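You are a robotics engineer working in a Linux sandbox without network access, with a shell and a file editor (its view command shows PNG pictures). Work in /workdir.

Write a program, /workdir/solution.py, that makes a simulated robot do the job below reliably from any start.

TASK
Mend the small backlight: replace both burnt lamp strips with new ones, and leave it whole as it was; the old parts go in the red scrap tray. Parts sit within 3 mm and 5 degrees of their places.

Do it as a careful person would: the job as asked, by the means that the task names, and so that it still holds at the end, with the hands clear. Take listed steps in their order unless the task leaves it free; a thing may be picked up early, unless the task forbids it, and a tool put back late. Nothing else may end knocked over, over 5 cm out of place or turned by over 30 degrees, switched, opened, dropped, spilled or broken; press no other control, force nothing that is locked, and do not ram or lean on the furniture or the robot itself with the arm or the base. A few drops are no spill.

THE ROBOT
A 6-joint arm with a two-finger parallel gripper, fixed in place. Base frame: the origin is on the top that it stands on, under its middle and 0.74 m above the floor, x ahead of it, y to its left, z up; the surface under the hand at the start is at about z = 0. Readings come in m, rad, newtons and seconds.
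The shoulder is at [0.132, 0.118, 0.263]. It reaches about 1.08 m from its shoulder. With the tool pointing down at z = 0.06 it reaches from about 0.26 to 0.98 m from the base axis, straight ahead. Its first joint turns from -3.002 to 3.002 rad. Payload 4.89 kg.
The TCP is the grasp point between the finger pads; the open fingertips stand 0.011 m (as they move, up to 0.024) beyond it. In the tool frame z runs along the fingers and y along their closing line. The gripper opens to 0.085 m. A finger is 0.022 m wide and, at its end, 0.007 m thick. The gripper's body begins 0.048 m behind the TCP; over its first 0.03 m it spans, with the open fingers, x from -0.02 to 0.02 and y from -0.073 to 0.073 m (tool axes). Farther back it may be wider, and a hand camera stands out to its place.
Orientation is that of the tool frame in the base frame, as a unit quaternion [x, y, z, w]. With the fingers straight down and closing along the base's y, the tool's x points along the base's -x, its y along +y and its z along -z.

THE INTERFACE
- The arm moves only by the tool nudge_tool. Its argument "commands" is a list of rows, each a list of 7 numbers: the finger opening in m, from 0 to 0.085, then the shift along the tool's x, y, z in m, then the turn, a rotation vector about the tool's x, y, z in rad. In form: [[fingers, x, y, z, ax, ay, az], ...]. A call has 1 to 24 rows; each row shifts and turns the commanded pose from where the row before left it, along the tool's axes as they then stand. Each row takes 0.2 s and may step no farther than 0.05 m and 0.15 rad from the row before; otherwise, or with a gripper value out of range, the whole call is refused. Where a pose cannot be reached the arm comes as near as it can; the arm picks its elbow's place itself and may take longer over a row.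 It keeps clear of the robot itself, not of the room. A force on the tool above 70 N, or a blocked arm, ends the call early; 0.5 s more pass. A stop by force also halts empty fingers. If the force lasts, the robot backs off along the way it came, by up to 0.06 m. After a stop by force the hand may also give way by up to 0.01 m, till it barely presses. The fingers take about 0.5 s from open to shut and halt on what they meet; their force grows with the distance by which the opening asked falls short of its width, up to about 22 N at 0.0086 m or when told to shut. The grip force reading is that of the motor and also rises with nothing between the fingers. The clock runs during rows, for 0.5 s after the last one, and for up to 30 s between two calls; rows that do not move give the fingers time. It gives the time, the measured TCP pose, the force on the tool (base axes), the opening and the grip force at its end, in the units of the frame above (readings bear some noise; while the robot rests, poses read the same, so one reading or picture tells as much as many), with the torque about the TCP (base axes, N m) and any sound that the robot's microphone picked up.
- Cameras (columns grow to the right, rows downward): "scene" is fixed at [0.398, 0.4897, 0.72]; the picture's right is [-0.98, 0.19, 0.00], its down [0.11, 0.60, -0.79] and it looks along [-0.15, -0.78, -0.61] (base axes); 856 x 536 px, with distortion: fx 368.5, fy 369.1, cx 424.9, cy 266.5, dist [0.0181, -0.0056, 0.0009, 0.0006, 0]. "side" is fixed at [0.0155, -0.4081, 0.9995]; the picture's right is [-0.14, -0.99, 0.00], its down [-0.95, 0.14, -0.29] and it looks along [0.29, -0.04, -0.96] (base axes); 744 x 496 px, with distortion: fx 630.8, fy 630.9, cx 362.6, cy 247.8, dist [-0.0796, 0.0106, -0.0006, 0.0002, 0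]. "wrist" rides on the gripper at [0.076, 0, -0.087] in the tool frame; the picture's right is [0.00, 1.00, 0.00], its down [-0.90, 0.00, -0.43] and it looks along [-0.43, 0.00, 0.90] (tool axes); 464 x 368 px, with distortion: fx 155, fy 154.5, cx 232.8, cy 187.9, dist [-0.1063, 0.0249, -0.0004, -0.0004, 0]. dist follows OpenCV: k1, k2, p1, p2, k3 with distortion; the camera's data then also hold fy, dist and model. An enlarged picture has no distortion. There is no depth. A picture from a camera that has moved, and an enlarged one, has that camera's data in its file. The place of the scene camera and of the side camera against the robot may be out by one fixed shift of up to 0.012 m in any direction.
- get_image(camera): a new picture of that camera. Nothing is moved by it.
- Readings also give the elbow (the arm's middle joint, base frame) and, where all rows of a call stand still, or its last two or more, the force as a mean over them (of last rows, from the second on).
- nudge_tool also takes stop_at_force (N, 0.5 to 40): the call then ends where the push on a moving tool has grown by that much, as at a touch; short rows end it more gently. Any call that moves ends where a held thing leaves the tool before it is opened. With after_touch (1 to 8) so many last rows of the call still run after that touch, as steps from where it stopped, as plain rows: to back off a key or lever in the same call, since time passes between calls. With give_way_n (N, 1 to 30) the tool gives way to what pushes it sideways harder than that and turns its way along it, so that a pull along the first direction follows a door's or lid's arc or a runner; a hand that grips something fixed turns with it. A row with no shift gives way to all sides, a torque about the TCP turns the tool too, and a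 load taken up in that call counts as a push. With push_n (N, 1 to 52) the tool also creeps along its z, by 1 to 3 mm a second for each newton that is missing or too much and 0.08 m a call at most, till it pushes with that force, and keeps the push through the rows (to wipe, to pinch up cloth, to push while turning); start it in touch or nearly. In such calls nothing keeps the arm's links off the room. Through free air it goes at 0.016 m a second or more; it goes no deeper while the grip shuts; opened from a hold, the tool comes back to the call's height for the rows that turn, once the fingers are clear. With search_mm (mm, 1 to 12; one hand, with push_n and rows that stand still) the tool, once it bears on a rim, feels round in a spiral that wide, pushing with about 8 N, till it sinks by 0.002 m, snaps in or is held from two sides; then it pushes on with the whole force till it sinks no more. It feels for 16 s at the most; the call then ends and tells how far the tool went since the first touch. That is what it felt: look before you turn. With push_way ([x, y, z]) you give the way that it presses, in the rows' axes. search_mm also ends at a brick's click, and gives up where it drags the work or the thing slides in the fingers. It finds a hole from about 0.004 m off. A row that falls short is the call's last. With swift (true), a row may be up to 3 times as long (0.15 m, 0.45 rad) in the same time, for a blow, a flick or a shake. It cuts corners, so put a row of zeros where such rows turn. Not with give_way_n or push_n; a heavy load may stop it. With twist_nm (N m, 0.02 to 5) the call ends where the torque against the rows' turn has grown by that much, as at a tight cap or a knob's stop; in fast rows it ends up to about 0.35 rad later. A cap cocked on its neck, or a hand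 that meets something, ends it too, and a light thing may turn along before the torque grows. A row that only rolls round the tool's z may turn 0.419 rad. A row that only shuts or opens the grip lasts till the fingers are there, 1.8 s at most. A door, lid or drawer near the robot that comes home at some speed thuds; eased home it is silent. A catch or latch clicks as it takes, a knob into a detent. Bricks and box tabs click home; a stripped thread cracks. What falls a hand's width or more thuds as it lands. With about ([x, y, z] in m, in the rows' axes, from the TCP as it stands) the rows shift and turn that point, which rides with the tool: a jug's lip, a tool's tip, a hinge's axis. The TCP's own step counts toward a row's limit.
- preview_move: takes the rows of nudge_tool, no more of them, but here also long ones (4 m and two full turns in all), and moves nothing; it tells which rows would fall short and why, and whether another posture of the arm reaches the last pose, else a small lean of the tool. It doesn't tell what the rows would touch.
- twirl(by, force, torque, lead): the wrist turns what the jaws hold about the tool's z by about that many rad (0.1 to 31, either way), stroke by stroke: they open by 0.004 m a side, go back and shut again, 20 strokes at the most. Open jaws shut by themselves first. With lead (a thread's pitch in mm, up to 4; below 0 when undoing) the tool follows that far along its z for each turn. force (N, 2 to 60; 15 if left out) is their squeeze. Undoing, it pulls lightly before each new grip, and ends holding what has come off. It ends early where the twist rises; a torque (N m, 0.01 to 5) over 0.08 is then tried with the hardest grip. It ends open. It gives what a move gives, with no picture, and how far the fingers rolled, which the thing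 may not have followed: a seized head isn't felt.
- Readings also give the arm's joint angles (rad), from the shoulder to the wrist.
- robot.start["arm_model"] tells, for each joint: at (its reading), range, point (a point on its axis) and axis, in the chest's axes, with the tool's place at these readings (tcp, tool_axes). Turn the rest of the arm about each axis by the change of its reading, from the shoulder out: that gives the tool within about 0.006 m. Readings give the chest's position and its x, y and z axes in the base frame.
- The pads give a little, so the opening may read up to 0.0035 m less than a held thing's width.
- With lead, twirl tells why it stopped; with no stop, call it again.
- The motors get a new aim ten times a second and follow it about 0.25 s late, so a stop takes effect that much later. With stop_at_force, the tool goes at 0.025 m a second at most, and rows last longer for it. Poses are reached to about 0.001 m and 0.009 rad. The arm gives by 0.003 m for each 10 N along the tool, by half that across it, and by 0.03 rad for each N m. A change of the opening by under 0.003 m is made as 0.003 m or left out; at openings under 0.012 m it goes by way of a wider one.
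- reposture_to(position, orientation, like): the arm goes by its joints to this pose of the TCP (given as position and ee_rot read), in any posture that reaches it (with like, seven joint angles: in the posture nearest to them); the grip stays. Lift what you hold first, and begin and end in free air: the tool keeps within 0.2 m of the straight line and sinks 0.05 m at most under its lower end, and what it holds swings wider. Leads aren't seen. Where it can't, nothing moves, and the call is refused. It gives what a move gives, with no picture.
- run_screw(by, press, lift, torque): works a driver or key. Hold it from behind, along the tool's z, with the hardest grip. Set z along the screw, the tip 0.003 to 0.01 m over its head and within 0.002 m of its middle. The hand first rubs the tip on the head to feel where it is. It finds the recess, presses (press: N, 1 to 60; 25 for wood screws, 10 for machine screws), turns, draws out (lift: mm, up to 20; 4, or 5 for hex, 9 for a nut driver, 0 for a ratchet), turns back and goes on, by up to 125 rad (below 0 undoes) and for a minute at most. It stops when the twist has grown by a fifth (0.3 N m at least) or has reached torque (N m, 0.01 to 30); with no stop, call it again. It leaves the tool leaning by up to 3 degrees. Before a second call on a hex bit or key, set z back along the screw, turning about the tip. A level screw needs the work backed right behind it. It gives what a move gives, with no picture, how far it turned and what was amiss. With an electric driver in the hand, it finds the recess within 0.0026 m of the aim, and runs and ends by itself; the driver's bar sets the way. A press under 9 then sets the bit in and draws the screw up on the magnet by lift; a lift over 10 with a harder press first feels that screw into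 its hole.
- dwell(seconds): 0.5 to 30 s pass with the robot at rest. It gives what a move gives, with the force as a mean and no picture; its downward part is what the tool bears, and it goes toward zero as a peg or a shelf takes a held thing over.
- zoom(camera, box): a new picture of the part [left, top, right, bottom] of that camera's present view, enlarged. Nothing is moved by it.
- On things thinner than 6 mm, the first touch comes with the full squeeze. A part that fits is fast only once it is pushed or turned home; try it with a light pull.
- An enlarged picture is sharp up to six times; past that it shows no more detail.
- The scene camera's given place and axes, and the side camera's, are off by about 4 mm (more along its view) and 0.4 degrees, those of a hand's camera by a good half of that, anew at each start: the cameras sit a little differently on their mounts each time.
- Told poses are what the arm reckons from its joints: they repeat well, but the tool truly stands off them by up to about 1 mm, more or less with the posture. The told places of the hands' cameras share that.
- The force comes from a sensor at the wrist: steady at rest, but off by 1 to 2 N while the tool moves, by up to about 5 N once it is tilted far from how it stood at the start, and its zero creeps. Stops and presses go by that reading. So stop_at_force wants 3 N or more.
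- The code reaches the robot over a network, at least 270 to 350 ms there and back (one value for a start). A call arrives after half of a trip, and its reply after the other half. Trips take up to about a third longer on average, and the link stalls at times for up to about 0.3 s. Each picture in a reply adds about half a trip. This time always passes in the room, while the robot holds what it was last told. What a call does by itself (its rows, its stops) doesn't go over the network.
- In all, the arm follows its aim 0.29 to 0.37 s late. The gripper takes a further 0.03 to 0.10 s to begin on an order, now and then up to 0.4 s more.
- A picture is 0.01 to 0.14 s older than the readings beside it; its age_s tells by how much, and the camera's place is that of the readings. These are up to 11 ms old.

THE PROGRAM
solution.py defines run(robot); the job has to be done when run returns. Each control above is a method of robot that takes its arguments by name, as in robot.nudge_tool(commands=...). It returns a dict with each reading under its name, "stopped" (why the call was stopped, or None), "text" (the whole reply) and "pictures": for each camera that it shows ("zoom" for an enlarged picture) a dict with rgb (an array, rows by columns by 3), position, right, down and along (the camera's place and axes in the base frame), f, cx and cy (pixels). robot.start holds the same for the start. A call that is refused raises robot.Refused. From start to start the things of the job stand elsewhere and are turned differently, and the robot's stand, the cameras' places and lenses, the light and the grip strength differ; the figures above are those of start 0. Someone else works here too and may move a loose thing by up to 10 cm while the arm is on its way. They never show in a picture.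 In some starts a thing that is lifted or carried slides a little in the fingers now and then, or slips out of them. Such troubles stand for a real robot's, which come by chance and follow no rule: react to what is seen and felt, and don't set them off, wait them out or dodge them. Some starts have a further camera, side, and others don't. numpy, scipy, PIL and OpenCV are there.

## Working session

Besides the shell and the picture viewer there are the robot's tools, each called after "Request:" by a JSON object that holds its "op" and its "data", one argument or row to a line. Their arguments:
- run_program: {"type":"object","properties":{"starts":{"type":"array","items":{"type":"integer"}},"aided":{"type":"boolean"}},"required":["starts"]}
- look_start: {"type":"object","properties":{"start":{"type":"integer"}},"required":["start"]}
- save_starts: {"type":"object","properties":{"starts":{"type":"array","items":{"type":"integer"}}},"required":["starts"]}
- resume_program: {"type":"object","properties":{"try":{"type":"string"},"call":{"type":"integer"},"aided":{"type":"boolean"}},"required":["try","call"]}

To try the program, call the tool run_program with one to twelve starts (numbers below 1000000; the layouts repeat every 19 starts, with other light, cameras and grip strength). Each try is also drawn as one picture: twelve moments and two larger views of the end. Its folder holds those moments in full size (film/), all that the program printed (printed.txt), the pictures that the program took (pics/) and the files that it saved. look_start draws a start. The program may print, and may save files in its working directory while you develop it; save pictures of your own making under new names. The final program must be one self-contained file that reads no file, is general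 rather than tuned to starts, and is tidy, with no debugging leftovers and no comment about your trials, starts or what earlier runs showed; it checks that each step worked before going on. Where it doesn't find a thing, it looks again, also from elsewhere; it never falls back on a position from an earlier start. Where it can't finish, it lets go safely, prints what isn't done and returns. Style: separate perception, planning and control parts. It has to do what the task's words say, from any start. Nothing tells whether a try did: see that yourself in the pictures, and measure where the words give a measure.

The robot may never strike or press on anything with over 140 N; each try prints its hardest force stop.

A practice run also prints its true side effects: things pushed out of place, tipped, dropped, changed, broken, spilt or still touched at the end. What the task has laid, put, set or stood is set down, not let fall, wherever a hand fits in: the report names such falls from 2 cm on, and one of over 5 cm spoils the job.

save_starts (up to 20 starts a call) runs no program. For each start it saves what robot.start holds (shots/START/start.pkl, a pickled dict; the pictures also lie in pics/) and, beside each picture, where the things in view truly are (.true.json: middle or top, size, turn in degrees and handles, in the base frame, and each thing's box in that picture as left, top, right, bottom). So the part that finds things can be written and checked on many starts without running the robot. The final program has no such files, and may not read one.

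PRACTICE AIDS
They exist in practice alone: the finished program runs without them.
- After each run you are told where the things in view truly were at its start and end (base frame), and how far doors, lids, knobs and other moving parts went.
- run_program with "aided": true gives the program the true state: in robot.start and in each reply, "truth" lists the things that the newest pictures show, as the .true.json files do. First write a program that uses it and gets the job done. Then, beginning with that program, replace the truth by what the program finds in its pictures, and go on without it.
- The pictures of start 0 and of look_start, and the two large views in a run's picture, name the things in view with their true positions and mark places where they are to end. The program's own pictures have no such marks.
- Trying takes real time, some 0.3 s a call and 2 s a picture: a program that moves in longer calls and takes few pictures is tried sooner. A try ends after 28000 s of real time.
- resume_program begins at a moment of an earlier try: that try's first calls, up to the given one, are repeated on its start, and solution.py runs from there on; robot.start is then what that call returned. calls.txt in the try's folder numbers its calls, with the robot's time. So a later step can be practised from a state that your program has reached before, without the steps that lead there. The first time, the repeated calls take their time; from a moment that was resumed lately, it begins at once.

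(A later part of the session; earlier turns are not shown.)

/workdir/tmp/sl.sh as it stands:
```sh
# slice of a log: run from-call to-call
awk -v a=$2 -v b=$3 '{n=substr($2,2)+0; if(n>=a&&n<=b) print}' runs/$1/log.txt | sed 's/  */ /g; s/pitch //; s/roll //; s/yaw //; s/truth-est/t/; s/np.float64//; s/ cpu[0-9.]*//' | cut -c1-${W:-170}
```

```bash
cd /workdir && W=190 sh tmp/sl.sh 021_start301 144 279 | grep -v " mv\|look_from$\|preview" | cut -c1-175; cat tmp/fitlib.py | head -60
```

```text
 240.2 #144 leave TROUBLE injected slip
 243.2 #146 get_clear
 256.1 #155 fit024 new strip n145 like 0.48 [-198.3 9.8 22.9 | 90.0 -0.2 96.2] moved [ 0.1 -0.6 -41.8] [ 0.4 134.2 119.9] t [-0.1 -6.5 -0.7]
 267.2 #158 sightings ['[-329.8 24.0 20.0 | 89.9', '[-195.8 11.9 20.0 | yaw 89.9', '[-47.9 -0.3 20.0 | yaw 89.9', '[-269.8 24.0 20.0 | yaw 89.9', '[-99.6 185.4 20.0 | yaw 169.
 267.2 #159 fit025 new strip n144 like 0.61 [-192.8 9.6 30.6 | -90.5 1.9 -105.2] moved [ 2.9 -5.9 20.6] [ 2.3 142. -108.6] t [ 0.1 -1.2 -8. ]
 267.2 #160 fit026 new strip n144 like 0.35 [-262.3 29.0 29.9 | 89.9 -0.2 91.7] moved [ 9.8 -13.1 19.9] [91.7 -0.2 0.2] t [-4.2 68.4 -7.8]
 267.2 #161 fit027 new strip n144 like 0.21 [-106.3 192.5 12.3 | -10.4 0.9 97.7] moved [13.2 1.5 2.3] [ -0.5 134.8 117.9] t [-180.9 82.9 9.9]
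 267.2 #162 fit028 new strip n144 like 0.39 [-313.9 -43.7 32.4 | 104.4 1.0 -132.1] moved [ 9.6 -16.1 22.4] [-132.1 -0. 1.4] t [68.9 13.4 -9.1]
 267.2 #163 fit029 new strip n144 like 0.54 [-149.4 1.9 31.1 | 89.8 -1.6 -126.1] moved [ 5.7 -3.7 21.1] [-126.1 -0.7 -1.8] t [ 7.7 38.8 -7.9]
 292.4 #169 fit030 new strip n145 like 0.83 [-192.9 9.9 22.4 | -90.0 0.2 -90.2] moved [-0. 7.9 2.1] [15. -0.3 -1.7] t [-0.2 -1.1 -0.3]
 292.4 #169 find_part
 292.4 #169 transfer ('new strip', 'backlight', 1, None)
 292.4 #169 transfer ('new strip', 'backlight', 1, None)
 292.4 #171 transfer ('new strip', 'backlight', 1, ((0.24), 0.018000000000000002, '[-330.0 25.3 43.8 | -90.0 0.1 0.1]'))
 304.6 #175 fit031 new strip n1 like 0.27 [-327.1 25.5 20.0 | -89.8 0.4 -1.6] moved [-0.2 2.8 -0. ] [-1.8 0.3 0.2] t [ 0.4 -28.4 -4. ]
 304.6 #175 take TROUBLE a new strip is not where it was expected
 307.7 #176 get_clear
 319.9 #185 fit032 new strip n145 like 0.45 [-329.6 21.0 16.8 | 90.0 -0.0 87.0] moved [ 4.3 0.3 -3.2] [ -0.1 124. 130.4] t [ 4.9 -28.9 1.1]
 330.8 #188 sightings ['[-299.9 25.3 20.0 | 89.9', '[-189.9 11.2 20.0 | yaw 89.9', '[-269.9 23.3 20.0 | yaw 89.9', '[-329.9 23.3 20.0 | yaw 89.9', '[-285.6 28.6 20.0 | yaw 101
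 330.8 #189 fit033 new strip n144 like 0.33 [-299.6 134.5 18.1 | -89.6 -2.4 1.5] moved [ 5.1 -8.5 8.1] [ 3.7 2. 172.5] t [-108.8 -1. -2.1]
 330.8 #190 fit034 new strip n144 like 0.19 [-164.6 129.0 21.3 | 108.0 0.0 -139.9] moved [-3.9 5.2 11.3] [-139.9 -0. 0. ] t [-118.9 23.8 2.3]
 330.8 #191 fit035 new strip n144 like 0.36 [-299.5 20.1 34.5 | -65.7 -0.5 -45.6] moved [ 5.7 -3.1 24.5] [ -0.9 69.6 -165.8] t [ 5.2 0.5 -17.9]
 330.8 #192 fit036 new strip n144 like 0.27 [-175.4 35.5 33.7 | 64.8 0.3 -86.7] moved [11.3 -5.8 23.7] [ -0.7 123. -130.3] t [-26.6 12.5 -11.8]
 330.8 #193 fit037 new strip n144 like 0.16 [-213.4 180.3 31.3 | -15.9 0.7 -79.7] moved [-3.9 15.8 21.3] [ 0.7 115. -137.7] t [-172.4 -23.3 -9.6]
 348.2 #196 sightings ['[-299.9 25.3 20.0 | 89.9', '[-181.9 11.1 20.0 | yaw 89.9', '[-329.9 25.3 20.0 | yaw 89.9', '[-269.9 23.3 20.0 | yaw 89.9', '[-313.0 22.8 20.0 | yaw 101
 348.2 #197 fit038 new strip n144 like 0.46 [-290.4 32.6 19.0 | 76.1 0.2 56.2] moved [17.7 -3.5 9. ] [ 0.4 -84.8 -158.7] t [-6.4 9.9 -2.1]
 348.2 #198 fit039 new strip n144 like 0.24 [-154.3 130.1 18.6 | -83.1 0.7 172.2] moved [ 2.3 11.6 8.6] [ 1.5 178.8 12.1] t [-120.4 35.1 5.4]
 348.2 #199 fit040 new strip n144 like 0.42 [-197.2 106.9 33.3 | 99.9 -0.8 92.3] moved [-1.1 20. 23.3] [92.3 -0.7 0.6] t [-97.5 -5.6 -11.3]
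 348.2 #200 fit041 new strip n144 like 0.20 [-183.8 138.1 33.3 | -70.9 0.6 95.6] moved [10.7 24.3 23.3] [ 0.3 132.7 120.2] t [-127.7 3.9 -11.1]
 348.2 #201 fit042 new strip n144 like 0.20 [-151.6 78.7 20.6 | 67.3 0.9 -90.2] moved [ 5.3 -8.7 10.6] [ 1.7 127.4 -126.9] t [-69.8 36.2 1.4]
 367.9 #204 sightings ['[-299.9 23.3 20.0 | 89.9', '[-186.0 -18.8 20.0 | yaw 89.9', '[-188.8 -142.9 20.0 | yaw -170.1', '[-271.9 23.3 20.0 | yaw 89.9', '[-331.9 27.3 20.0 | ya
 367.9 #205 fit043 new strip n144 like 0.23 [-194.0 -143.2 20.5 | -171.9 0.1 137.8] moved [16. -3.9 10.5] [137.8 -2.2 -1. ] t [151.6 -4.3 3. ]
 367.9 #206 fit044 new strip n144 like 0.33 [-299.7 134.8 16.2 | -90.3 -2.3 0.1] moved [ 5. -7.7 6.2] [ 0.3 -2.3 7.8] t [-109. -1.1 -0.2]
 367.9 #207 fit045 new strip n144 like 0.24 [-281.9 22.6 29.8 | 76.2 1.1 132.9] moved [ 6.8 0.5 19.8] [ -1. 164.2 71.6] t [ 3.6 18.3 -10.5]
 367.9 #208 fit046 new strip n144 like 0.17 [-175.5 127.0 33.3 | -70.1 -0.1 131.4] moved [-6.4 18.5 23.3] [ -0.1 -164. -74. ] t [-116.8 12.7 -10. ]
 367.9 #209 fit047 new strip n144 like 0.31 [-299.1 27.9 21.0 | 67.5 0.0 88.1] moved [ 3.8 -0.1 11. ] [ 0.4 124.9 129.2] t [-1.3 1.5 -3. ]
 386.2 #212 sightings ['[-299.9 25.3 20.0 | 89.9', '[-186.0 -4.8 20.0 | yaw 89.9', '[-329.9 23.3 20.0 | yaw 89.9', '[-269.9 23.3 20.0 | yaw 89.9', '[-199.2 -141.2 20.0 | yaw -
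 386.2 #213 fit048 new strip n144 like 0.20 [-206.0 -142.4 21.4 | 16.8 0.5 -131.3] moved [15.4 -9.4 11.4] [ -1. 163.2 -73.9] t [150.7 -16.5 1.9]
 386.2 #214 fit049 new strip n144 like 0.32 [-298.4 22.1 20.6 | -68.0 2.7 -46.5] moved [ 3. 0.4 10.6] [ 3.8 70.6 -164.3] t [ 3.3 1.7 -4. ]
 386.2 #215 fit050 new strip n144 like 0.23 [-301.4 131.4 28.5 | -89.0 7.8 172.4] moved [ 1.6 -8.7 18.5] [ 15.6 170.6 10.2] t [-105.8 -3. -8.5]
 386.2 #216 fit051 new strip n144 like 0.30 [-177.1 -22.0 32.2 | 110.8 -0.4 -124.3] moved [24.7 10.2 22.2] [-124.3 0.9 -1.1] t [32.3 11.2 -9.1]
 386.2 #217 fit052 new strip n144 like 0.31 [-303.4 6.5 19.8 | 64.0 0.4 -131.3] moved [ 5.7 -1.7 9.8] [ 0.1 163.6 -74.1] t [18.7 -6. -0.5]
 405.5 #220 sightings ['[-299.9 25.3 20.0 | 89.9', '[-269.9 27.3 20.0 | yaw 89.9', '[-190.0 9.2 20.0 | yaw 89.9', '[-329.9 23.3 20.0 | yaw 89.9', '[-48.0 -1.0 20.0 | yaw 89.9'
 405.5 #221 fit053 new strip n144 like 0.33 [-25.5 253.2 19.7 | -20.0 -1.5 -46.4] moved [ 5.6 12.2 9.7] [ -3.4 70.4 -164.2] t [-255. 23.4 3.9]
 405.5 #222 fit054 new strip n144 like 0.32 [-299.6 135.3 17.0 | -89.7 -1.6 0.7] moved [ 3.8 -8.6 7. ] [ 2.4 0.9 172.3] t [-109.5 -1.1 -1. ]
 405.5 #223 fit055 new strip n144 like 0.56 [-87.3 183.6 32.8 | -14.6 0.8 -101.3] moved [ 6.2 14.5 22.8] [ -3.8 -138.4 113.6] t [-185.8 -38.3 -7.4]
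 405.5 #224 fit056 new strip n144 like 0.39 [-310.7 32.7 19.4 | 76.4 0.3 -85.4] moved [4.6 3.3 9.4] [ -0.1 121.7 -131.8] t [ -7.3 -14. -1.5]
 405.5 #225 fit057 new strip n144 like 0.27 [-42.2 33.1 34.5 | -105.6 -0.6 85.0] moved [ 8. -19.2 24.5] [85. -0.2 0.8] t [-34.1 4.6 -9.7]
 405.5 #225 look_from TROUBLE there is no way to a viewpoint
 432.8 #231 fit058 new strip n145 like 0.35 [-85.2 193.2 22.2 | -14.5 0.9 -96.4] moved [-0.2 8.4 11.8] [ 4.8 -0.1 0.1] t [-195.5 -36.2 3. ]
 447.1 #234 sightings ['[-299.9 13.3 20.0 | 89.9', '[-179.9 17.1 20.0 | yaw 89.9', '[-331.9 13.3 20.0 | yaw 89.9', '[-269.9 27.3 20.0 | yaw 89.9', '[-288.7 41.8 20.0 | yaw -10
 447.1 #235 fit059 new strip n144 like 0.38 [-291.1 35.8 20.7 | 76.1 -0.3 59.2] moved [14.9 -4.9 10.7] [ -0.2 -88.7 -156.3] t [-9.5 9.3 -3.7]
 447.1 #236 fit060 new strip n144 like 0.28 [-284.2 -27.2 34.0 | -73.8 -2.4 50.0] moved [10.5 11. 24. ] [ 4.5 75.7 162.6] t [ 53.4 13.1 -17.3]
 447.1 #237 fit061 new strip n144 like 0.95 [-305.6 129.9 31.0 | 90.4 -1.1 127.2] moved [ 16.3 -17.8 21. ] [ 13.5 -155.7 -77.2] t [-104.1 -5.4 -11.8]
 447.1 #238 fit062 new strip n144 like 0.27 [-119.8 132.5 38.2 | -3.4 2.9 -158.8] moved [20.7 16.9 28.2] [ 2.8 174.3 -32.7] t [-123.6 69.7 -14.3]
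 447.1 #239 fit063 new strip n144 like 0.26 [-300.3 25.4 31.8 | -117.3 -0.4 -138.6] moved [19. -7.3 21.8] [-138.6 -1.1 -0.2] t [ 1.1 -0.5 -12.3]
 469.4 #245 fit064 new strip n145 like 0.40 [-299.6 136.1 16.3 | 90.0 0.1 0.4] moved [ 5.9 -8.1 13.7] [-126.7 0.2 -1.6] t [-110.2 -1. -0.3]
 480.5 #248 sightings ['[-299.9 25.3 20.0 | 89.9', '[-649.7 231.7 20.0 | yaw 89.9', '[-185.9 15.2 20.0 | yaw 89.9', '[-269.9 25.3 20.0 | yaw 89.9', '[-331.9 23.3 20.0 | yaw 89
 480.5 #249 fit065 new strip n144 like 0.44 [-632.2 216.6 32.1 | 89.2 -0.8 -168.3] moved [-20.5 -29.4 22.1] [-168.3 1. -1.4] t [-190.4 -334.2 -12.1]
 480.5 #250 fit066 new strip n144 like 0.33 [-299.5 135.2 15.7 | -90.4 -2.3 0.0] moved [ 8.7 -7.6 5.7] [ 0.2 -2.3 7.7] t [-109.4 -1. 0.3]
 480.5 #251 fit067 new strip n144 like 0.28 [-283.4 22.6 32.4 | 75.6 0.4 132.5] moved [ 5.2 -1. 22.4] [ 0.2 164.3 72.4] t [ 3.6 16.8 -13. ]
 480.5 #252 fit068 new strip n144 like 0.15 [-617.0 183.4 33.6 | 81.9 -1.1 -61.2] moved [22.6 30.6 23.6] [ -3.1 90.9 -154. ] t [-157.3 -320.2 -16.6]
 480.5 #253 fit069 new strip n144 like 0.15 [-309.7 133.9 24.2 | 99.3 -1.2 -38.8] moved [ 4.8 0.1 14.2] [-38.9 -0.3 -2.9] t [-107.8 -12.4 -7.7]
 505.6 #259 fit070 new strip n145 like 0.33 [-656.8 249.9 13.1 | 90.0 -0.1 -127.5] moved [ 32.6 -20.6 24.2] [40.8 -1.1 -0.3] t [-223.6 -359.9 6.2]
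 517.0 #262 sightings ['[-299.9 27.3 20.0 | 89.9', '[-186.0 5.2 20.0 | yaw 89.9', '[-648.7 162.7 20.0 | yaw 91.9', '[-329.9 23.3 20.0 | yaw 89.9', '[-269.9 23.3 20.0 | yaw 89.
 517.0 #263 fit071 new strip n144 like 0.44 [-632.5 163.1 31.7 | 91.4 1.1 -169.7] moved [ 1.9 -27.9 21.7] [-169.7 0.9 1.5] t [-136.8 -334.3 -11.8]
 517.0 #264 fit072 new strip n144 like 0.27 [-97.7 180.2 32.9 | -4.6 -2.3 -127.2] moved [24. 12.2 22.9] [ 0.9 -159.2 79. ] t [-182.2 -49. -6.7]
 517.0 #265 fit073 new strip n144 like 0.20 [-643.3 210.8 10.1 | 83.9 -1.7 -49.2] moved [-0.9 -1.1 0.1] [ -5. 73.7 -161. ] t [-184.6 -346.3 6.6]
 517.0 #266 fit074 new strip n144 like 0.44 [-193.9 256.9 18.4 | 92.1 2.2 -174.2] moved [2.8 5.4 8.4] [-174.2 -3.1 3.4] t [-247.1 -4.7 5.6]
 517.0 #267 fit075 new strip n144 like 0.41 [-300.8 16.7 20.5 | -112.2 -0.2 -93.8] moved [10. -1.4 10.5] [-93.8 -0.1 -0.3] t [ 9.9 -0.2 -2.4]
 539.5 #273 fit076 new strip n145 like 0.35 [-651.8 161.8 14.6 | -90.0 0.2 169.9] moved [ -0.5 -15.9 20.3] [ -2.3 -0.3 -178.8] t [-135.5 -353.6 5.3]
 539.5 #273 look_from TROUBLE there is no way to a viewpoint
 539.5 #273 look_from TROUBLE there is no way to a viewpoint
 539.5 #273 look_from TROUBLE there is no way to a viewpoint
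 539.5 #273 look_from TROUBLE there is no way to a viewpoint
 539.5 #273 fit077 new strip n145 like 0.43 [-195.3 258.1 20.8 | 94.0 -1.5 -173.8] moved [ 1.1 -1.5 -2.3] [ 0.4 3.5 -2.3] t [-248.4 -6.1 3.2]
 559.2 #279 fit078 new strip n145 like 0.29 [-300.6 16.8 20.2 | -112.3 0.4 -95.1] moved [-0.2 0.4 0.1] [-1.3 0.1 0.6] t [ 9.8 -0.1 -2. ]
 559.2 #279 find_part TROUBLE a new strip cannot be found
 559.2 #279 bring TROUBLE a new strip cannot be found
import pickle,sys,glob,os
exec(''.join(open(f).read() for f in sorted(glob.glob('/workdir/src/[a-e]_*.py'))))
np.set_printoptions(precision=1,suppress=True,linewidth=200)
KINDS={k.name:k for k in (NEW_STRIP,BURNT_STRIP,PEG)}
def mk(so): return None if so is None else Shape([Solid(*s) for s in so])
def loadfit(run,k):
    d=pickle.load(open(f'/workdir/runs/{run}/fit{k:03d}.pkl' if not run.startswith('/') else f'{run}/fit{k:03d}.pkl','rb'))
    d['shape']=KINDS[d['name']].shape if d['name'] in KINDS else mk(d['shape']); V=[]
    for pic,frame,bl in d['views']:
        pic=dict(pic); pic['rgb']=cv2.imdecode(pic['rgb'],1); v=View(pic); v.rgb=pic['rgb']; v.frame=frame; v.blinds=mk(bl); V.append(v)
    d['views']=V; return d
def draw(shape,frame,v,scale=1,tag=''):
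    im=cv2.resize(v.rgb[:,:,::-1].copy(),None,fx=scale,fy=scale,interpolation=cv2.INTER_CUBIC)
    e=find_edges(shape,frame,v,.0007); ok=e.matched()
    for p,o in zip(v.project(carry(frame,e.points)),ok):
        cv2.circle(im,tuple(((p+.5)*scale*16-8).astype(int)),16,(0,255,0) if o else (0,0,255),-1,cv2.LINE_AA,4)
    cv2.putText(im,tag,(4,16),0,0.5,(0,255,255),1); return cv2.resize(im,(464,374)) if im.shape[:2]!=(374,464) else im
def sheet(ims,cols=4):
    ims=ims+[ims[0]*0]*(-len(ims)%cols); cv2.imwrite('/workdir/tmp/m.png',np.vstack([np.hstack(ims[i:i+cols]) for i in range(0,len(ims),cols)]))
if __name__=='__main__':
    ims=[]
    for a in sys.argv[1:]:
        if 'start' in a or '/' in a: run=a; continue
        k,*w=a.split(':'); d=loadfit(run,int(k))
        for i,v in enumerate(d['views']):
            if not w or str(i) in w: ims.append(draw(d['shape'],d['frame'],v,tag=f"{run[-7:]} {k}:{i} {d['score']:.2f}"))
    sheet(ims)
```

```bash
cd /workdir && W=190 sh tmp/sl.sh 021_start306 73 108 | grep -v "look_from$\|preview" | cut -c1-165;  W=190 sh tmp/sl.sh 021_start306 213 262 | grep -v "look_from$\|preview\| g85" | cut -c1-165
```

```text
 124.8 #73 transfer ('peg', 'backlight', 36, (0.34, 0.013000000000000001, '[-164.9 -47.8 51.8 | -152.9 0.6 0.8]'))
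 124.8 #78 transfer ('peg', 'peg block', 48, ((1.17), 0.013000000000000001, '[21.6 34.9 40.5 | -180.0 -45.0 0.0]'))
 151.5 #80 mv12 g21 f- [-164.3 -48.3 72.5 | -152.6 0.3 1.0] F [-0.1 0. -0.5] w21.2/0 
 151.5 #82 fit013 peg n1 like 0.91 [-162.9 -46.8 29.5 | -23.7 88.8 -50.8] moved [-0. 0.3 0. ] [-0. -0.2 -0.1] t [-0.3 0.6 -0.6]
 154.1 #83 mv2 g21 f6 [-165.8 -46.7 61.5 | -152.6 1.0 0.6] F [-0.2 -0.3 -0.2] w21.2/0 
 156.1 #84 mv5 g21 f6 [-165.3 -47.7 51.8 | -153.1 0.9 1.1] F [-0.1 0.6 -0.1] w21.2/0 
 157.4 #85 mv1 g0 f- [-165.0 -47.7 51.8 | -153.1 0.5 1.0] F [ 0.2 0.2 -0.6] w12.7/27 
 160.0 #86 mv5 g0 f38 [-165.2 -47.9 85.7 | -153.1 0.5 1.0] F [ 0.5 0.6 -0.4] w12.7/27 
 160.0 #86 take
 160.0 #87 placement [0.2 34.9 20.9 | -147.4 90.0 -147.4]
 163.3 #88 mv10 g0 f- [-1.2 35.0 86.3 | -179.8 -0.1 0.1] F [ 0.1 0. -0.7] w12.7/27 
 163.3 #90 fit014 peg n1 like 0.91 [0.9 35.0 64.2 | -131.3 89.9 -131.5] moved [-0.2 0.1 0.2] [-0. -0. 0.] t [-0.3 0.1 -0.2]
 163.3 #90 fit015 fixture90 n1 like 0.94 [-0.1 0.0 -0.3 | 0.0 -0.0 0.0] moved [-0.2 0.1 -0.3] [ 0. -0. 0.] 
 167.3 #91 mv3 g0 f6 [-2.1 34.9 46.2 | 179.7 0.0 0.2] F [ 0. 0. -0.2] w12.7/27 
 169.4 #92 mv8 g0 f6 [-2.3 34.7 42.0 | 179.7 0.0 0.2] F [-0.1 -0.3 1.2] w12.7/27 stopped in row 7: the force on the tool changed by as much as was aske
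 170.6 #93 mv1 g0 f- [-2.3 34.7 42.0 | 179.7 0.0 0.2] F [-0.1 -0.1 0.7] w12.7/27 
 170.6 #93 lower (np.True_, '[-2.3 34.9 42.4 | -180.0 -0.0 -0.0]')
 172.0 #94 mv1 g21 f- [-2.3 34.7 41.9 | 179.7 0.0 0.2] F [-0.1 -0. 0.5] w20.8/0 
 174.0 #95 mv5 g21 f- [-2.4 34.7 80.3 | 179.7 0.1 0.1] F [ 0.1 0.2 -0.9] w20.8/0 
 177.2 #97 mv7 g85 f- [86.0 35.8 112.7 | 179.7 0.0 0.2] F [ 0.1 0.5 -0.7] w85.2/0 
 180.5 #100 mv7 g85 f- [49.1 124.4 113.9 | -179.8 -0.1 -0.2] F [ 0.6 0.2 -0.8] w84.8/0 
 184.2 #103 mv9 g85 f- [119.3 -32.1 113.4 | -165.3 -0.1 0.2] F [-0.2 -0.5 -0.4] w84.8/0 
 184.2 #104 fit016 peg n40 like 0.95 [0.3 34.5 19.9 | 114.4 88.9 114.2] moved [ 0.4 -0.5 0.4] [-0.1 0.4 1. ] t [ 0.3 0.4 -0.8]
 184.2 #104 find_part
 184.2 #104 leave
 184.2 #104 transfer ('peg', 'peg block', 48, None)
 184.2 #104 transfer ('peg', 'peg block', 48, None)
 184.2 #104 transfer ('peg', 'peg block', 48, None)
 184.2 #104 transfer ('peg', 'peg block', 48, None)
 184.2 #105 transfer ('peg', 'backlight', 96, None)
 184.2 #106 transfer ('peg', 'backlight', 96, None)
 184.2 #108 transfer ('peg', 'backlight', 36, (0.01, 0.013000000000000001, '[6.5 34.1 42.1 | -179.8 -0.4 -1.0]'))
 184.2 #108 transfer ('peg', 'peg block', 48, None)
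 184.2 #108 transfer ('peg', 'peg block', 48, None)
 184.2 #108 transfer ('peg', 'backlight', 96, None)
 184.2 #108 transfer ('peg', 'peg block', 48, None)
 184.2 #108 transfer ('peg', 'peg block', 48, None)
 184.2 #108 transfer ('peg', 'backlight', 96, None)
 184.2 #108 transfer ('peg', 'peg block', 48, None)
 184.2 #108 transfer ('peg', 'peg block', 48, None)
 184.2 #108 transfer ('peg', 'backlight', 96, None)
 184.2 #108 transfer ('peg', 'peg block', 48, None)
 184.2 #108 transfer ('peg', 'peg block', 48, None)
 184.2 #108 transfer ('peg', 'backlight', 96, None)
 184.2 #108 transfer ('peg', 'peg block', 48, None)
 184.2 #108 transfer ('peg', 'peg block', 48, None)
 184.2 #108 transfer ('peg', 'backlight', 96, None)
 184.2 #108 transfer ('peg', 'peg block', 48, None)
 184.2 #108 transfer ('peg', 'peg block', 48, None)
 184.2 #108 transfer ('peg', 'backlight', 96, None)
 448.4 #213 fit028 peg n40 like 0.95 [0.6 35.2 19.9 | 5.0 89.7 -144.9] moved [ 0.8 -0.2 -0.5] [ 0.1 0.2 -0.2] t [ 0. -0.3 0.1]
 448.4 #213 find_part
 448.4 #213 leave
 448.4 #215 transfer ('peg', 'peg block', 48, ((1.17), 0.013000000000000001, '[-15.4 44.5 41.3 | 149.8 30.3 -0.2]'))
 457.7 #217 mv9 g21 f- [-15.5 44.3 72.1 | 149.8 30.3 -0.3] F [1. 0.6 1.1] w21.2/0 
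 457.7 #219 fit029 peg n1 like 0.97 [0.7 35.6 19.9 | -7.3 89.6 -157.2] moved [ 0. -0.3 0.1] [-0. 0.1 0. ] t [-0.3 -0.3 0.1]
 460.7 #220 mv3 g21 f6 [-15.4 44.2 51.2 | 149.8 30.3 -0.3] F [1.3 0.4 1.4] w21.2/0 
 462.6 #221 mv5 g21 f6 [-15.1 45.5 41.1 | 149.9 30.7 -0.1] F [1.3 0.1 1.5] w21.2/0 
 464.0 #222 mv1 g0 f- [-15.1 45.4 41.1 | 149.9 30.7 -0.1] F [1.5 0.2 1.6] w13.3/27 
 466.9 #223 mv6 g0 f38 [-14.9 44.8 84.8 | 149.9 30.7 -0.1] F [ 1.1 -0.1 0.2] w13.3/27 
 466.9 #223 take
 466.9 #224 placement [-270.0 -111.0 20.0 | 150.0 -0.0 0.0]
 472.0 #225 mv18 g0 f- [-251.5 -121.1 83.4 | 149.9 -60.0 0.0] F [-0.3 0.4 -1.1] w13.3/27 
 472.0 #227 fit030 peg n1 like 0.71 [-267.0 -112.2 65.7 | 149.9 -0.4 0.0] moved [-3.5 0. 0.7] [-0. -0.4 -0. ] t [ 0.5 1.5 -1.7]
 472.0 #227 fit031 peg n30 like 0.86 [-274.5 -107.7 58.7 | 149.9 -24.6 0.0] moved [ 5.2 -0. -6.3] [ 0. -24.6 -0. ] t [-2.5 -3.6 6. ]
 472.0 #227 fit032 fixture3 n1 like 0.98 [-299.7 -111.7 0.2 | 0.0 0.0 -0.0] moved [ 0.3 -0.7 0.2] [-0. 0. 0.] 
 472.0 #228 placement [-269.7 -111.7 20.2 | -150.0 -0.0 -0.0]
 478.1 #229 mv14 g0 f- [-257.6 -105.2 98.9 | -150.0 -35.5 0.3] F [ 0.8 0.8 -1.1] w13.3/27 
 478.1 #231 fit033 peg n1 like 0.86 [-269.6 -113.0 65.1 | -149.8 -0.1 0.3] moved [ 0.4 0.6 -0.3] [-0. 0. -0.] t [ 1.2 -1.2 6.9]
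 478.1 #231 fit034 fixture3 n1 like 0.80 [-300.0 -111.6 0.2 | -0.1 0.0 0.0] moved [-0.3 0.1 0.2] [ 0. 0. -0.1] 
 481.6 #232 mv3 g0 f6 [-258.5 -104.5 67.2 | -149.6 -35.3 -0.3] F [ 0.6 0.2 -1.2] w13.3/27 
 483.0 #233 mv2 g0 f6 [-257.7 -103.3 64.1 | -150.2 -35.3 -0.3] F [ 0.3 0.5 -0.5] w13.3/27 
 486.0 #234 mv12 g0 f10 [-257.1 -103.0 54.2 | -150.2 -35.5 -0.5] F [ 1.3 -0.4 0.6] w13.3/26 stopped in row 11: the force on the tool changed by as much as was ask
 487.2 #235 mv1 g0 f- [-257.2 -103.1 54.3 | -150.2 -35.6 -0.4] F [ 1.3 -0.3 0.5] w13.3/27 
 487.2 #235 lower (np.True_, '[-258.0 -104.0 54.1 | -150.1 -35.4 0.0]')
 488.6 #236 mv1 g21 f- [-257.2 -103.1 54.3 | -150.2 -35.6 -0.4] F [ 1.1 0.2 -0.5] w22.0/0 
 490.4 #237 mv4 g21 f- [-257.1 -103.2 82.9 | -150.2 -35.6 -0.4] F [ 0.1 -0.3 -1.8] w22.0/0 
 490.4 #239 fit035 fixture7 n1 like 0.52 [-299.7 -111.6 0.3 | -0.0 -0.0 0.0] moved [ 0.3 -0. 0.3] [ 0. -0. 0.] 
 490.4 #239 fit036 peg n1 like 0.40 [-269.5 -112.8 20.2 | -150.0 -0.0 -0.0] moved [ 0.4 1.1 -0.1] [-0. -0. -0.] t [-6. 6.9 -0.2]
 490.4 #239 fit037 peg n6 like 0.49 [-270.6 -113.2 20.2 | -150.0 -3.5 -2.0] moved [ 1.6 0.9 -0.2] [-6. -3.5 0.1] t [-5.5 6.3 -0.2]
 490.4 #239 leave TROUBLE a peg is not where it was expected
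 493.6 #240 mv3 g21 f- [-257.4 -103.0 102.3 | -150.2 -35.6 -0.4] F [ 0.7 0.7 -1.1] w22.0/0 
 493.6 #240 get_clear
 504.6 #249 fit038 peg n40 like 0.33 [-269.9 -112.5 25.7 | -150.2 0.5 -1.1] moved [0.6 0.7 5.4] [-1.1 0.5 -0.2] t [-6.1 6.5 -5.7]
 510.2 #252 sightings ['[-278.4 -119.7 20.0 | 89.9', '[-94.3 -2.8 20.0 | yaw 89.9']
 510.2 #253 fit039 peg n39 like 0.97 [-270.6 -113.9 27.9 | -162.2 88.9 -24.0] moved [ 5.3 -11.1 24.9] [-97.9 43.2 99.3] t [-0.1 0.6 -1. ]
 510.2 #254 fit040 peg n39 like 0.23 [-100.3 -6.2 21.0 | 107.4 89.9 76.9] moved [-8.2 9.4 18. ] [ 46.3 81. -46.2] t [-53.4 -44. 9. ]
 520.2 #260 fit041 peg n40 like 0.98 [-270.9 -113.8 27.1 | 144.7 87.4 -76.9] moved [ 0.8 -0.2 0.1] [ 0.2 0.4 -2.1] t [-0.2 0.3 -0.2]
 520.2 #260 find_part
 520.2 #260 transfer ('peg', 'peg block', 48, None)
 520.2 #260 transfer ('peg', 'peg block', 48, None)
 520.2 #260 transfer ('peg', 'peg block', 48, None)
 520.2 #260 transfer ('peg', 'peg block', 48, None)
 520.2 #260 transfer ('peg', 'backlight', 96, None)
 520.2 #260 transfer ('peg', 'backlight', 96, None)
 520.2 #262 transfer ('peg', 'backlight', 36, (0.01, 0.013000000000000001, '[-270.2 -114.6 48.7 | -137.7 -15.6 -2.6]'))
```

```bash
cd /workdir && python3 tmp/fitlib.py 021_start306 30 31 33 36 && W=190 sh tmp/sl.sh 021_start327 52 100 | grep -v " mv\|look_from$\|preview" | cut -c1-165 | head -24
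```

```text
 114.0 #52 leave TROUBLE injected slip
 117.5 #54 get_clear
 128.7 #63 fit010 peg n40 like 0.29 [-239.6 -97.8 44.8 | -89.8 -1.2 -9.9] moved [ -2.5 6.5 -20.2] [-9.7 -1.5 0.2] t [-12.7 2.2 -32.7]
 134.4 #66 sightings ['[-225.0 -100.5 20.0 | 179.9', '[-90.7 -2.6 20.0 | yaw 179.9', '[-69.8 -3.1 20.0 | yaw 179.9', '[-49.2 -54.1 20.0 | yaw 179.9']
 134.4 #67 fit011 peg n39 like 0.48 [-222.9 -100.0 19.1 | 178.5 16.6 -7.8] moved [-4.2 0.3 16.1] [-7.6 16.7 -0.2] t [ 0.9 -1. -6.8]
 134.4 #68 fit012 peg n39 like 0.21 [-88.2 -4.9 32.8 | -145.9 89.7 5.0] moved [ 0.4 6.8 29.8] [-22.8 87.5 23. ] t [-43.8 47. -2.8]
 134.4 #69 fit013 peg n39 like 0.27 [-74.7 -6.5 27.6 | 179.8 2.9 0.1] moved [ 8.4 7.8 24.6] [ 0.1 2.9 -0.1] t [-24.5 48.9 -4.5]
 145.6 #75 fit014 peg n40 like 0.41 [-231.3 -99.8 16.2 | -2.0 61.3 2.2] moved [ 8.9 0.1 -0.4] [-108.7 -6.3 134.8] t [ 0.5 -0.3 -0.6]
 150.9 #78 sightings ['[-224.4 -100.4 20.0 | 179.9', '[-173.4 -2.6 20.0 | yaw 179.9', '[-95.3 -2.7 20.0 | yaw 179.9', '[-48.5 -55.1 20.0 | yaw 179.9']
 150.9 #79 fit015 peg n39 like 0.78 [-231.6 -100.4 18.1 | -1.6 86.6 -4.2] moved [11.1 0.9 15.1] [ 122.2 3.3 -129.6] t [ 1.1 -0.1 0.5]
 150.9 #80 fit016 peg n39 like 0.31 [-180.8 -8.1 25.3 | 179.9 3.0 1.9] moved [13.1 10.1 22.3] [ 1.9 3. -0. ] t [ 44.3 92.1 -13.3]
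 150.9 #81 fit017 peg n39 like 0.26 [-112.3 -11.3 34.0 | -140.8 89.6 -169.2] moved [25.5 13.2 31. ] [ 111.7 28.5 -111. ] t [-55.6 47.2 -4. ]
 162.3 #87 fit018 peg n40 like 0.42 [-235.3 -101.0 26.8 | -12.1 87.9 -14.6] moved [-8.9 -0.5 -3.2] [ 0.2 1.4 -0.3] t [-2.5 -0.7 -8. ]
 167.2 #90 sightings ['[-225.7 -100.4 20.0 | 179.9', '[-172.5 -3.6 20.0 | yaw 179.9', '[-49.4 -52.9 20.0 | yaw 179.9']
 167.2 #91 fit019 peg n39 like 0.69 [-232.3 -103.8 23.5 | -153.7 74.5 -177.6] moved [ 7.3 7.2 20.5] [130. 28.4 -99.1] t [-0.4 -1.1 -2.6]
 167.2 #92 fit020 peg n39 like 0.31 [-182.4 -9.8 32.7 | 151.9 89.6 -176.9] moved [12.6 13.7 29.7] [-110.2 30.6 109.4] t [ 49.1 86.7 -13.6]
 177.1 #98 fit021 peg n40 like 0.40 [-231.6 -103.9 24.3 | -155.4 69.8 179.0] moved [-0.9 -0.3 0.4] [-1.7 4.7 0.5] t [ 0.1 -1.1 -2.9]
```

View /workdir/tmp/m.png

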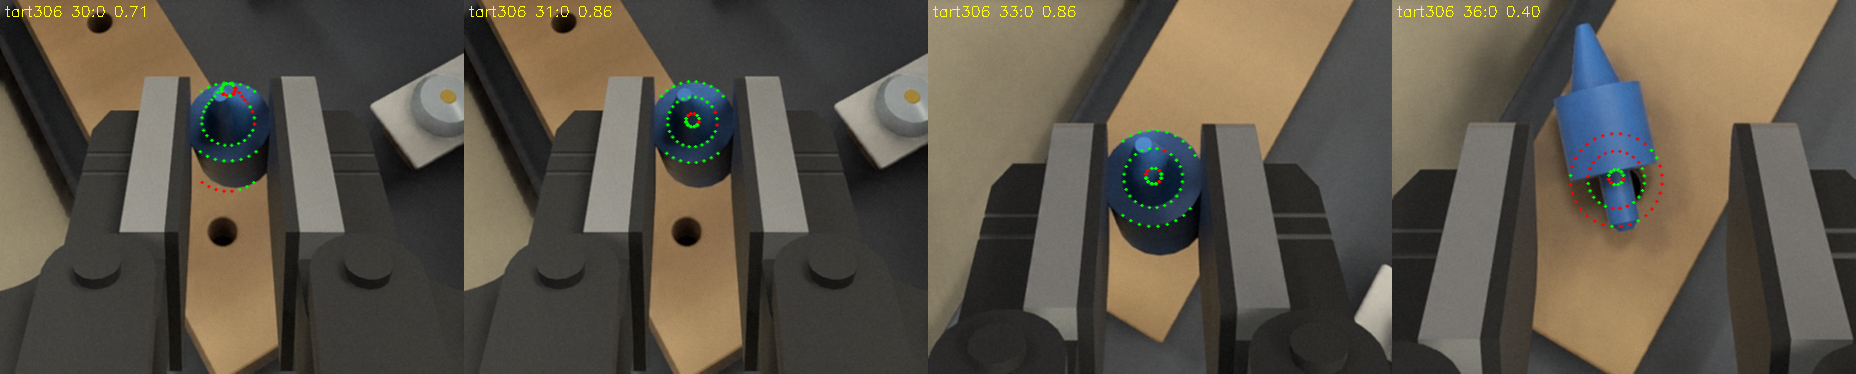

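```bash
cd /workdir && grep -l "" runs/0{12,13,14,15,17,18,19,20}_*/log.txt 2>/dev/null | wc -l; grep -H "slipped\|left the tool\|leaves the tool" runs/0{12,13,14,15,17,18,19,20}_*/log.txt 2>/dev/null | cut -c1-200; python3 tmp/fitlib.py 021_start327 14 18 15 19
```

```text
42
runs/015_start20/log.txt: 289.8 #256   mv6 g0 f38 [49.6 -47.9 81.1 | yaw -89.9 pitch -14.9 roll -0.0] F [ 1.6 -0.1  1.2] w0.0/23  stopped in row 4: the held thing left the tool; the commanded pose is 
runs/015_start20/log.txt: 289.8 #256 take TROUBLE the arm did not arrive (stopped in row 4: the held thing left the tool; the commanded pose is now the measured one)
```

View /workdir/tmp/m.png

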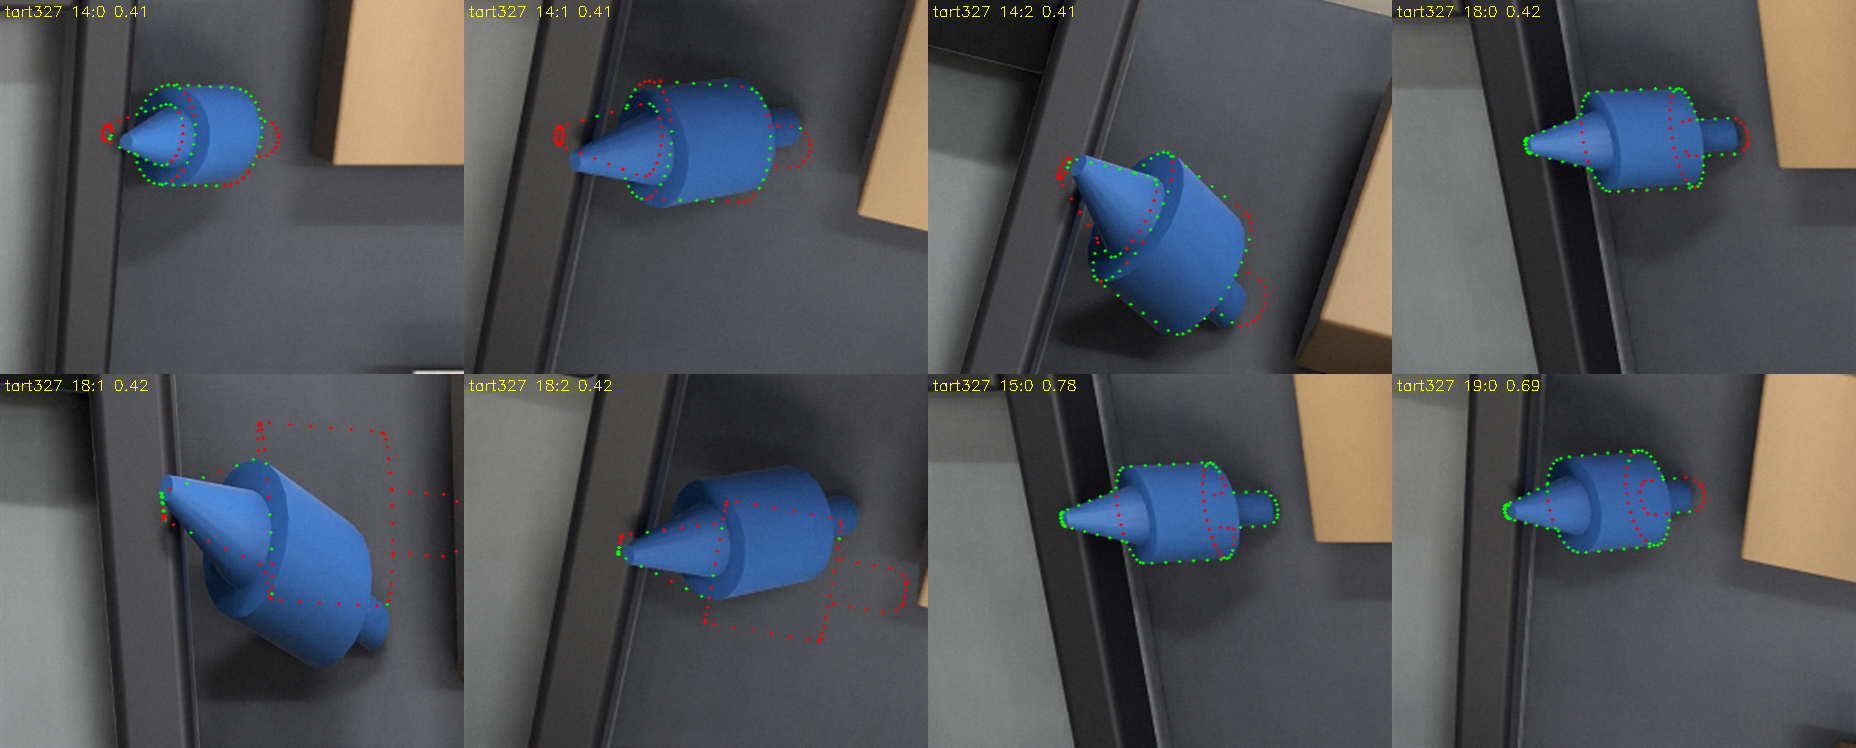

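```bash
cd /workdir && W=190 sh tmp/sl.sh 021_start311 60 82 | grep -v " mv\|look_from$" | cut -c1-165 | uniq | head -14; W=190 sh tmp/sl.sh 021_start316 600 604 | cut -c1-165;  W=190 sh tmp/sl.sh 021_start320 669 673 | cut -c1-165; sed -n 1,60p dev/mock.py | cut -c1-200; ls runs/021_start316/pics | tail -3; python3 tmp/fitlib.py 021_start311 12
```

```text
 108.9 #61 fit011 peg n40 like 0.22 [-237.1 -95.4 20.5 | -115.8 89.3 -6.8] moved [ -7.6 6.1 -44.5] [-4. 89.2 4.1] t [17.6 -5.5 -5.6]
 113.6 #64 sightings ['[-231.7 -85.7 20.0 | 89.8', '[-48.1 -53.9 20.0 | yaw 89.8']
 113.6 #65 fit012 peg n39 like 0.97 [-229.5 -91.2 14.8 | 45.7 88.4 -76.0] moved [-6.6 -4.6 11.8] [-26. 86.6 23.8] t [0.8 0.6 0.1]
 122.0 #71 fit013 peg n40 like 0.96 [-229.5 -91.2 15.1 | 31.8 88.5 -89.6] moved [-0.3 -0. -0. ] [0.2 0.4 0.1] t [ 0.8 0.6 -0.1]
 122.0 #71 find_part
 122.0 #71 transfer ('peg', 'peg block', 48, None)
 122.0 #71 transfer ('peg', 'backlight', 96, None)
 122.0 #71 transfer ('peg', 'backlight', 36, None)
 122.0 #71 transfer ('peg', 'peg block', 48, None)
 122.0 #71 transfer ('peg', 'backlight', 96, None)
 122.0 #71 transfer ('peg', 'backlight', 36, None)
 154.0 #72 get_clear
 163.5 #81 fit014 peg n40 like 0.95 [-229.6 -91.3 15.1 | -2.0 88.6 -123.1] moved [0.1 0.1 0. ] [0.3 0.8 0.3] t [0.8 0.6 0. ]
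 163.5 #81 find_part
1192.0 #600 fit099 burnt strip n145 like 0.95 [-0.3 -0.7 22.4 | -89.8 0.0 -0.9] moved [ 0.4 -0.7 -0.5] [-0.9 0. 0.1] t [-0.1 0.6 -0.4]
1192.0 #600 find_part
1192.0 #600 leave
1199.7 #601 mv3 g85 f- [-144.8 -7.3 121.3 | -0.1 -14.9 0.2] F [ 0.2 -0.6 -2.3] w85.2/0 
1199.7 #601 get_clear
1205.2 #603 mv20 g85 f- [274.6 68.5 357.2 | -30.0 -0.0 -0.2] F [-0.3 -0.1 -1.6] w85.2/0 
1205.2 #603 look_from
1205.2 #604 match_looks (0.41, (array([ 293. , -773.7]), -91))
1205.2 #604 find_fixture TROUBLE the scrap tray cannot be found
1205.2 #604 bring TROUBLE the scrap tray cannot be found
1221.4 #669 fit105 burnt strip n145 like 0.95 [0.3 0.4 22.0 | -89.9 0.1 -0.5] moved [-0.5 0.4 -1.1] [-0.5 0. 0.1] t [ 1. -0.4 0. ]
1221.4 #669 find_part
1221.4 #669 leave
1229.7 #670 mv4 g85 f- [-26.4 61.0 160.4 | -135.1 15.1 0.3] F [0.1 0.3 0.8] w84.8/0 
1229.7 #670 get_clear
1241.1 #672 mv18 g85 f- [317.2 60.2 353.1 | -30.7 -3.3 14.5] F [0.3 0.4 1.8] w84.8/0 
1241.1 #672 look_from
1241.1 #673 match_looks (0.41, (array([ 293.2, -821.1]), -91))
1241.1 #673 find_fixture TROUBLE the scrap tray cannot be found
1241.1 #673 bring TROUBLE the scrap tray cannot be found
import sys,os,pickle,json
os.makedirs('/workdir/tmp/mock',exist_ok=True); os.chdir('/workdir/tmp/mock'); sys.path.insert(0,'/workdir')
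from solution import *
import solution as S
RGB={'white':(200,195,188),'dark':(60,45,35),'black':(20,20,20),'yellow':(170,125,50),'blue':(30,80,170),'red':(140,30,28),'green':(30,85,55),None:(112,114,110)}
class Mock:
    class Refused(Exception): pass
    def __init__(s,i):
        s.start=st=pickle.load(open(f'/workdir/shots/{i}/start.pkl','rb')); s.k=Kinematics(st)
        tr={(t['name'],tuple(t.get('centre',t.get('top')))):t for c in st['pictures'] for t in json.load(open(f'/workdir/shots/{i}/pics/000_{c}.true.json'))['things']}.values()
        t=[t for t in tr if t['name']=='scrap tray'][0]; s.B=B=pose([*t['top'][:2],0])@spin(Z,t['yaw']*DEG)@offset(-305)
        s.parts=[[BURNT_STRIP if j in(0,2) else NEW_STRIP,B@x] for j,x in enumerate(STRIP_SEATS)]+[[PEG,B@x] for x in PEG_SEATS]
        for t in tr:
            if t['name']=='white lamp strip' and t['centre'][2]!=0.025:
                s.parts.append([NEW_STRIP,pose(t['centre'])@spin(Z,(t['yaw']-90)*DEG)@spin(X if t['tilt']>20 else Y,t['tilt']*DEG)@offset(z=-2)])
        s.T=pose(st['position'],Rotation.from_quat(st['ee_rot']).as_matrix()); s.q=np.array(st['joint angles'])[s.k.used]; s.w=.085; s.held=None; s.t=0
        s.lens=View(st['pictures']['wrist']); s.mount=inverse(s.T)@s.lens.frame; s.slip=np.array([.002,-.001,.001,.003,-.002,.002])
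    def reply(s,**k):
        q=np.zeros(7); q[s.k.used]=s.q
        return dict(position=s.T[:3,3],ee_rot=Rotation.from_matrix(s.T[:3,:3]).as_quat(),width=s.w,stopped=None,clock=s.t,contact_force=[0,0,0],**{'joint angles':q},**k)
    def preview_move(s,commands): return dict(text='every row is in reach')
    def nudge_tool(s,commands,stop_at_force=None):
        assert 0<len(commands)<=24; ex={}; json.dumps(commands)
        for c in commands:
            assert np.linalg.norm(c[1:4])<=.05 and np.linalg.norm(c[4:])<=.15 and 0<=c[0]<=.085,c
            s.T=nudged(s.T,np.array(c[1:])); s.q=s.k.solve(s.T,s.q); s.t+=.2; assert s.q is not None
            if c[0]>0:
                if s.held and not any(gap(s.held[1],s.B@x)[0]<.004 for x in STRIP_SEATS+PEG_SEATS) and s.held[0] is not PEG:
                    r=np.arctan2(s.held[1][2,1],s.held[1][2,2]); s.held[1]=resting(s.held[0].shape,s.held[1]@spin(X,np.sign(r)*(0 if abs(r)<.39 else .99 if abs(r)<1.15 else np.pi/2 if abs(r)<2.4 else 
                s.w=c[0]; s.held=None
            elif not s.held:
                p=min(s.parts,key=lambda p:np.linalg.norm(p[1][:3,3]-carry(s.T,(0,0,.02)))); s.held=p; s.rel=inverse(s.T)@p[1]
                s.w=.013 if p[0] is PEG else .018 if abs(s.rel[1,1])>.7 else .022 if (inverse(s.rel))[2,3]>-.012 else .0032
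            if s.held:
                F=s.T@s.rel
                for x in STRIP_SEATS+PEG_SEATS+[BLOCK_PLACE@h for h in BLOCK_HOLES]:
                    d=F[:3,3]-(s.B@x)[:3,3]
                    if np.hypot(*d[:2])<.0015 and d[2]<0: ex=dict(heard='snap'); F=shifted(F,-d[2]*Z)
                s.held[1]=F
        s.t+=.9; return s.reply(**ex)
    def zoom(s,camera,box):
        assert 0<=box[0]<box[2]<=464 and 0<=box[1]<box[3]<=368,box
        a=(np.array(box,float).reshape(2,2)-s.lens.centre)/s.lens.focal; a*=1+.1*(a**2).sum(1,keepdims=True).clip(0,1.5); f=min(np.array([464,374])/(a[1]-a[0])); c=np.array([232,187])-a.mean(0)*f
        told=s.T@s.mount; C=inverse(nudged(told,s.slip)); im=np.zeros((374*3,464*3,3),np.uint8); im[:]=(160,140,105)
        so=[(JOB_BOARD.placed(s.B),SLATE)]+[(x.placed(s.B),(150,115,80)) for x in RAILS]
        for k,F in [(PAN,s.B),(TRAY,s.B@TRAY_PLACE),(BLOCK,s.B@BLOCK_PLACE)]+s.parts:
            so+=[(x,(45,45,45) if k is PAN and x.colour is None and np.ptp(x.corners[:,2])>.015 else RGB[x.colour]) for x in k.shape.placed(F)]
        so+=[(x,(35,35,35)) for x in finger_shape(round(s.w*1e3)).placed(s.T)[:6]]
        for x,col in sorted(so,key=lambda p:p[0].corners[:,2].mean()):
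            L=carry(C,x.corners)
            if L[:,2].min()<.015: continue
            cv2.fillConvexPoly(im,cv2.convexHull((((L[:,:2]/L[:,2:]*f+c)*3+1)*8).clip(-3e5,3e5).astype(np.int32)),col,8,3)
        rgb=cv2.resize(im,(464,374),interpolation=cv2.INTER_AREA); cv2.imwrite('last.png',rgb[:,:,::-1]); s.t+=.5
        return dict(clock=s.t,pictures=dict(zoom=dict(rgb=rgb,position=told[:3,3],right=told[:3,0],down=told[:3,1],along=told[:3,2],f=f,cx=c[0],cy=c[1])))
m=Mock(int(sys.argv[1])); S.run(m)
for k,F in m.parts: print(k.name,S._fr(F))
655_zoom.png
659_zoom.json
659_zoom.png
```

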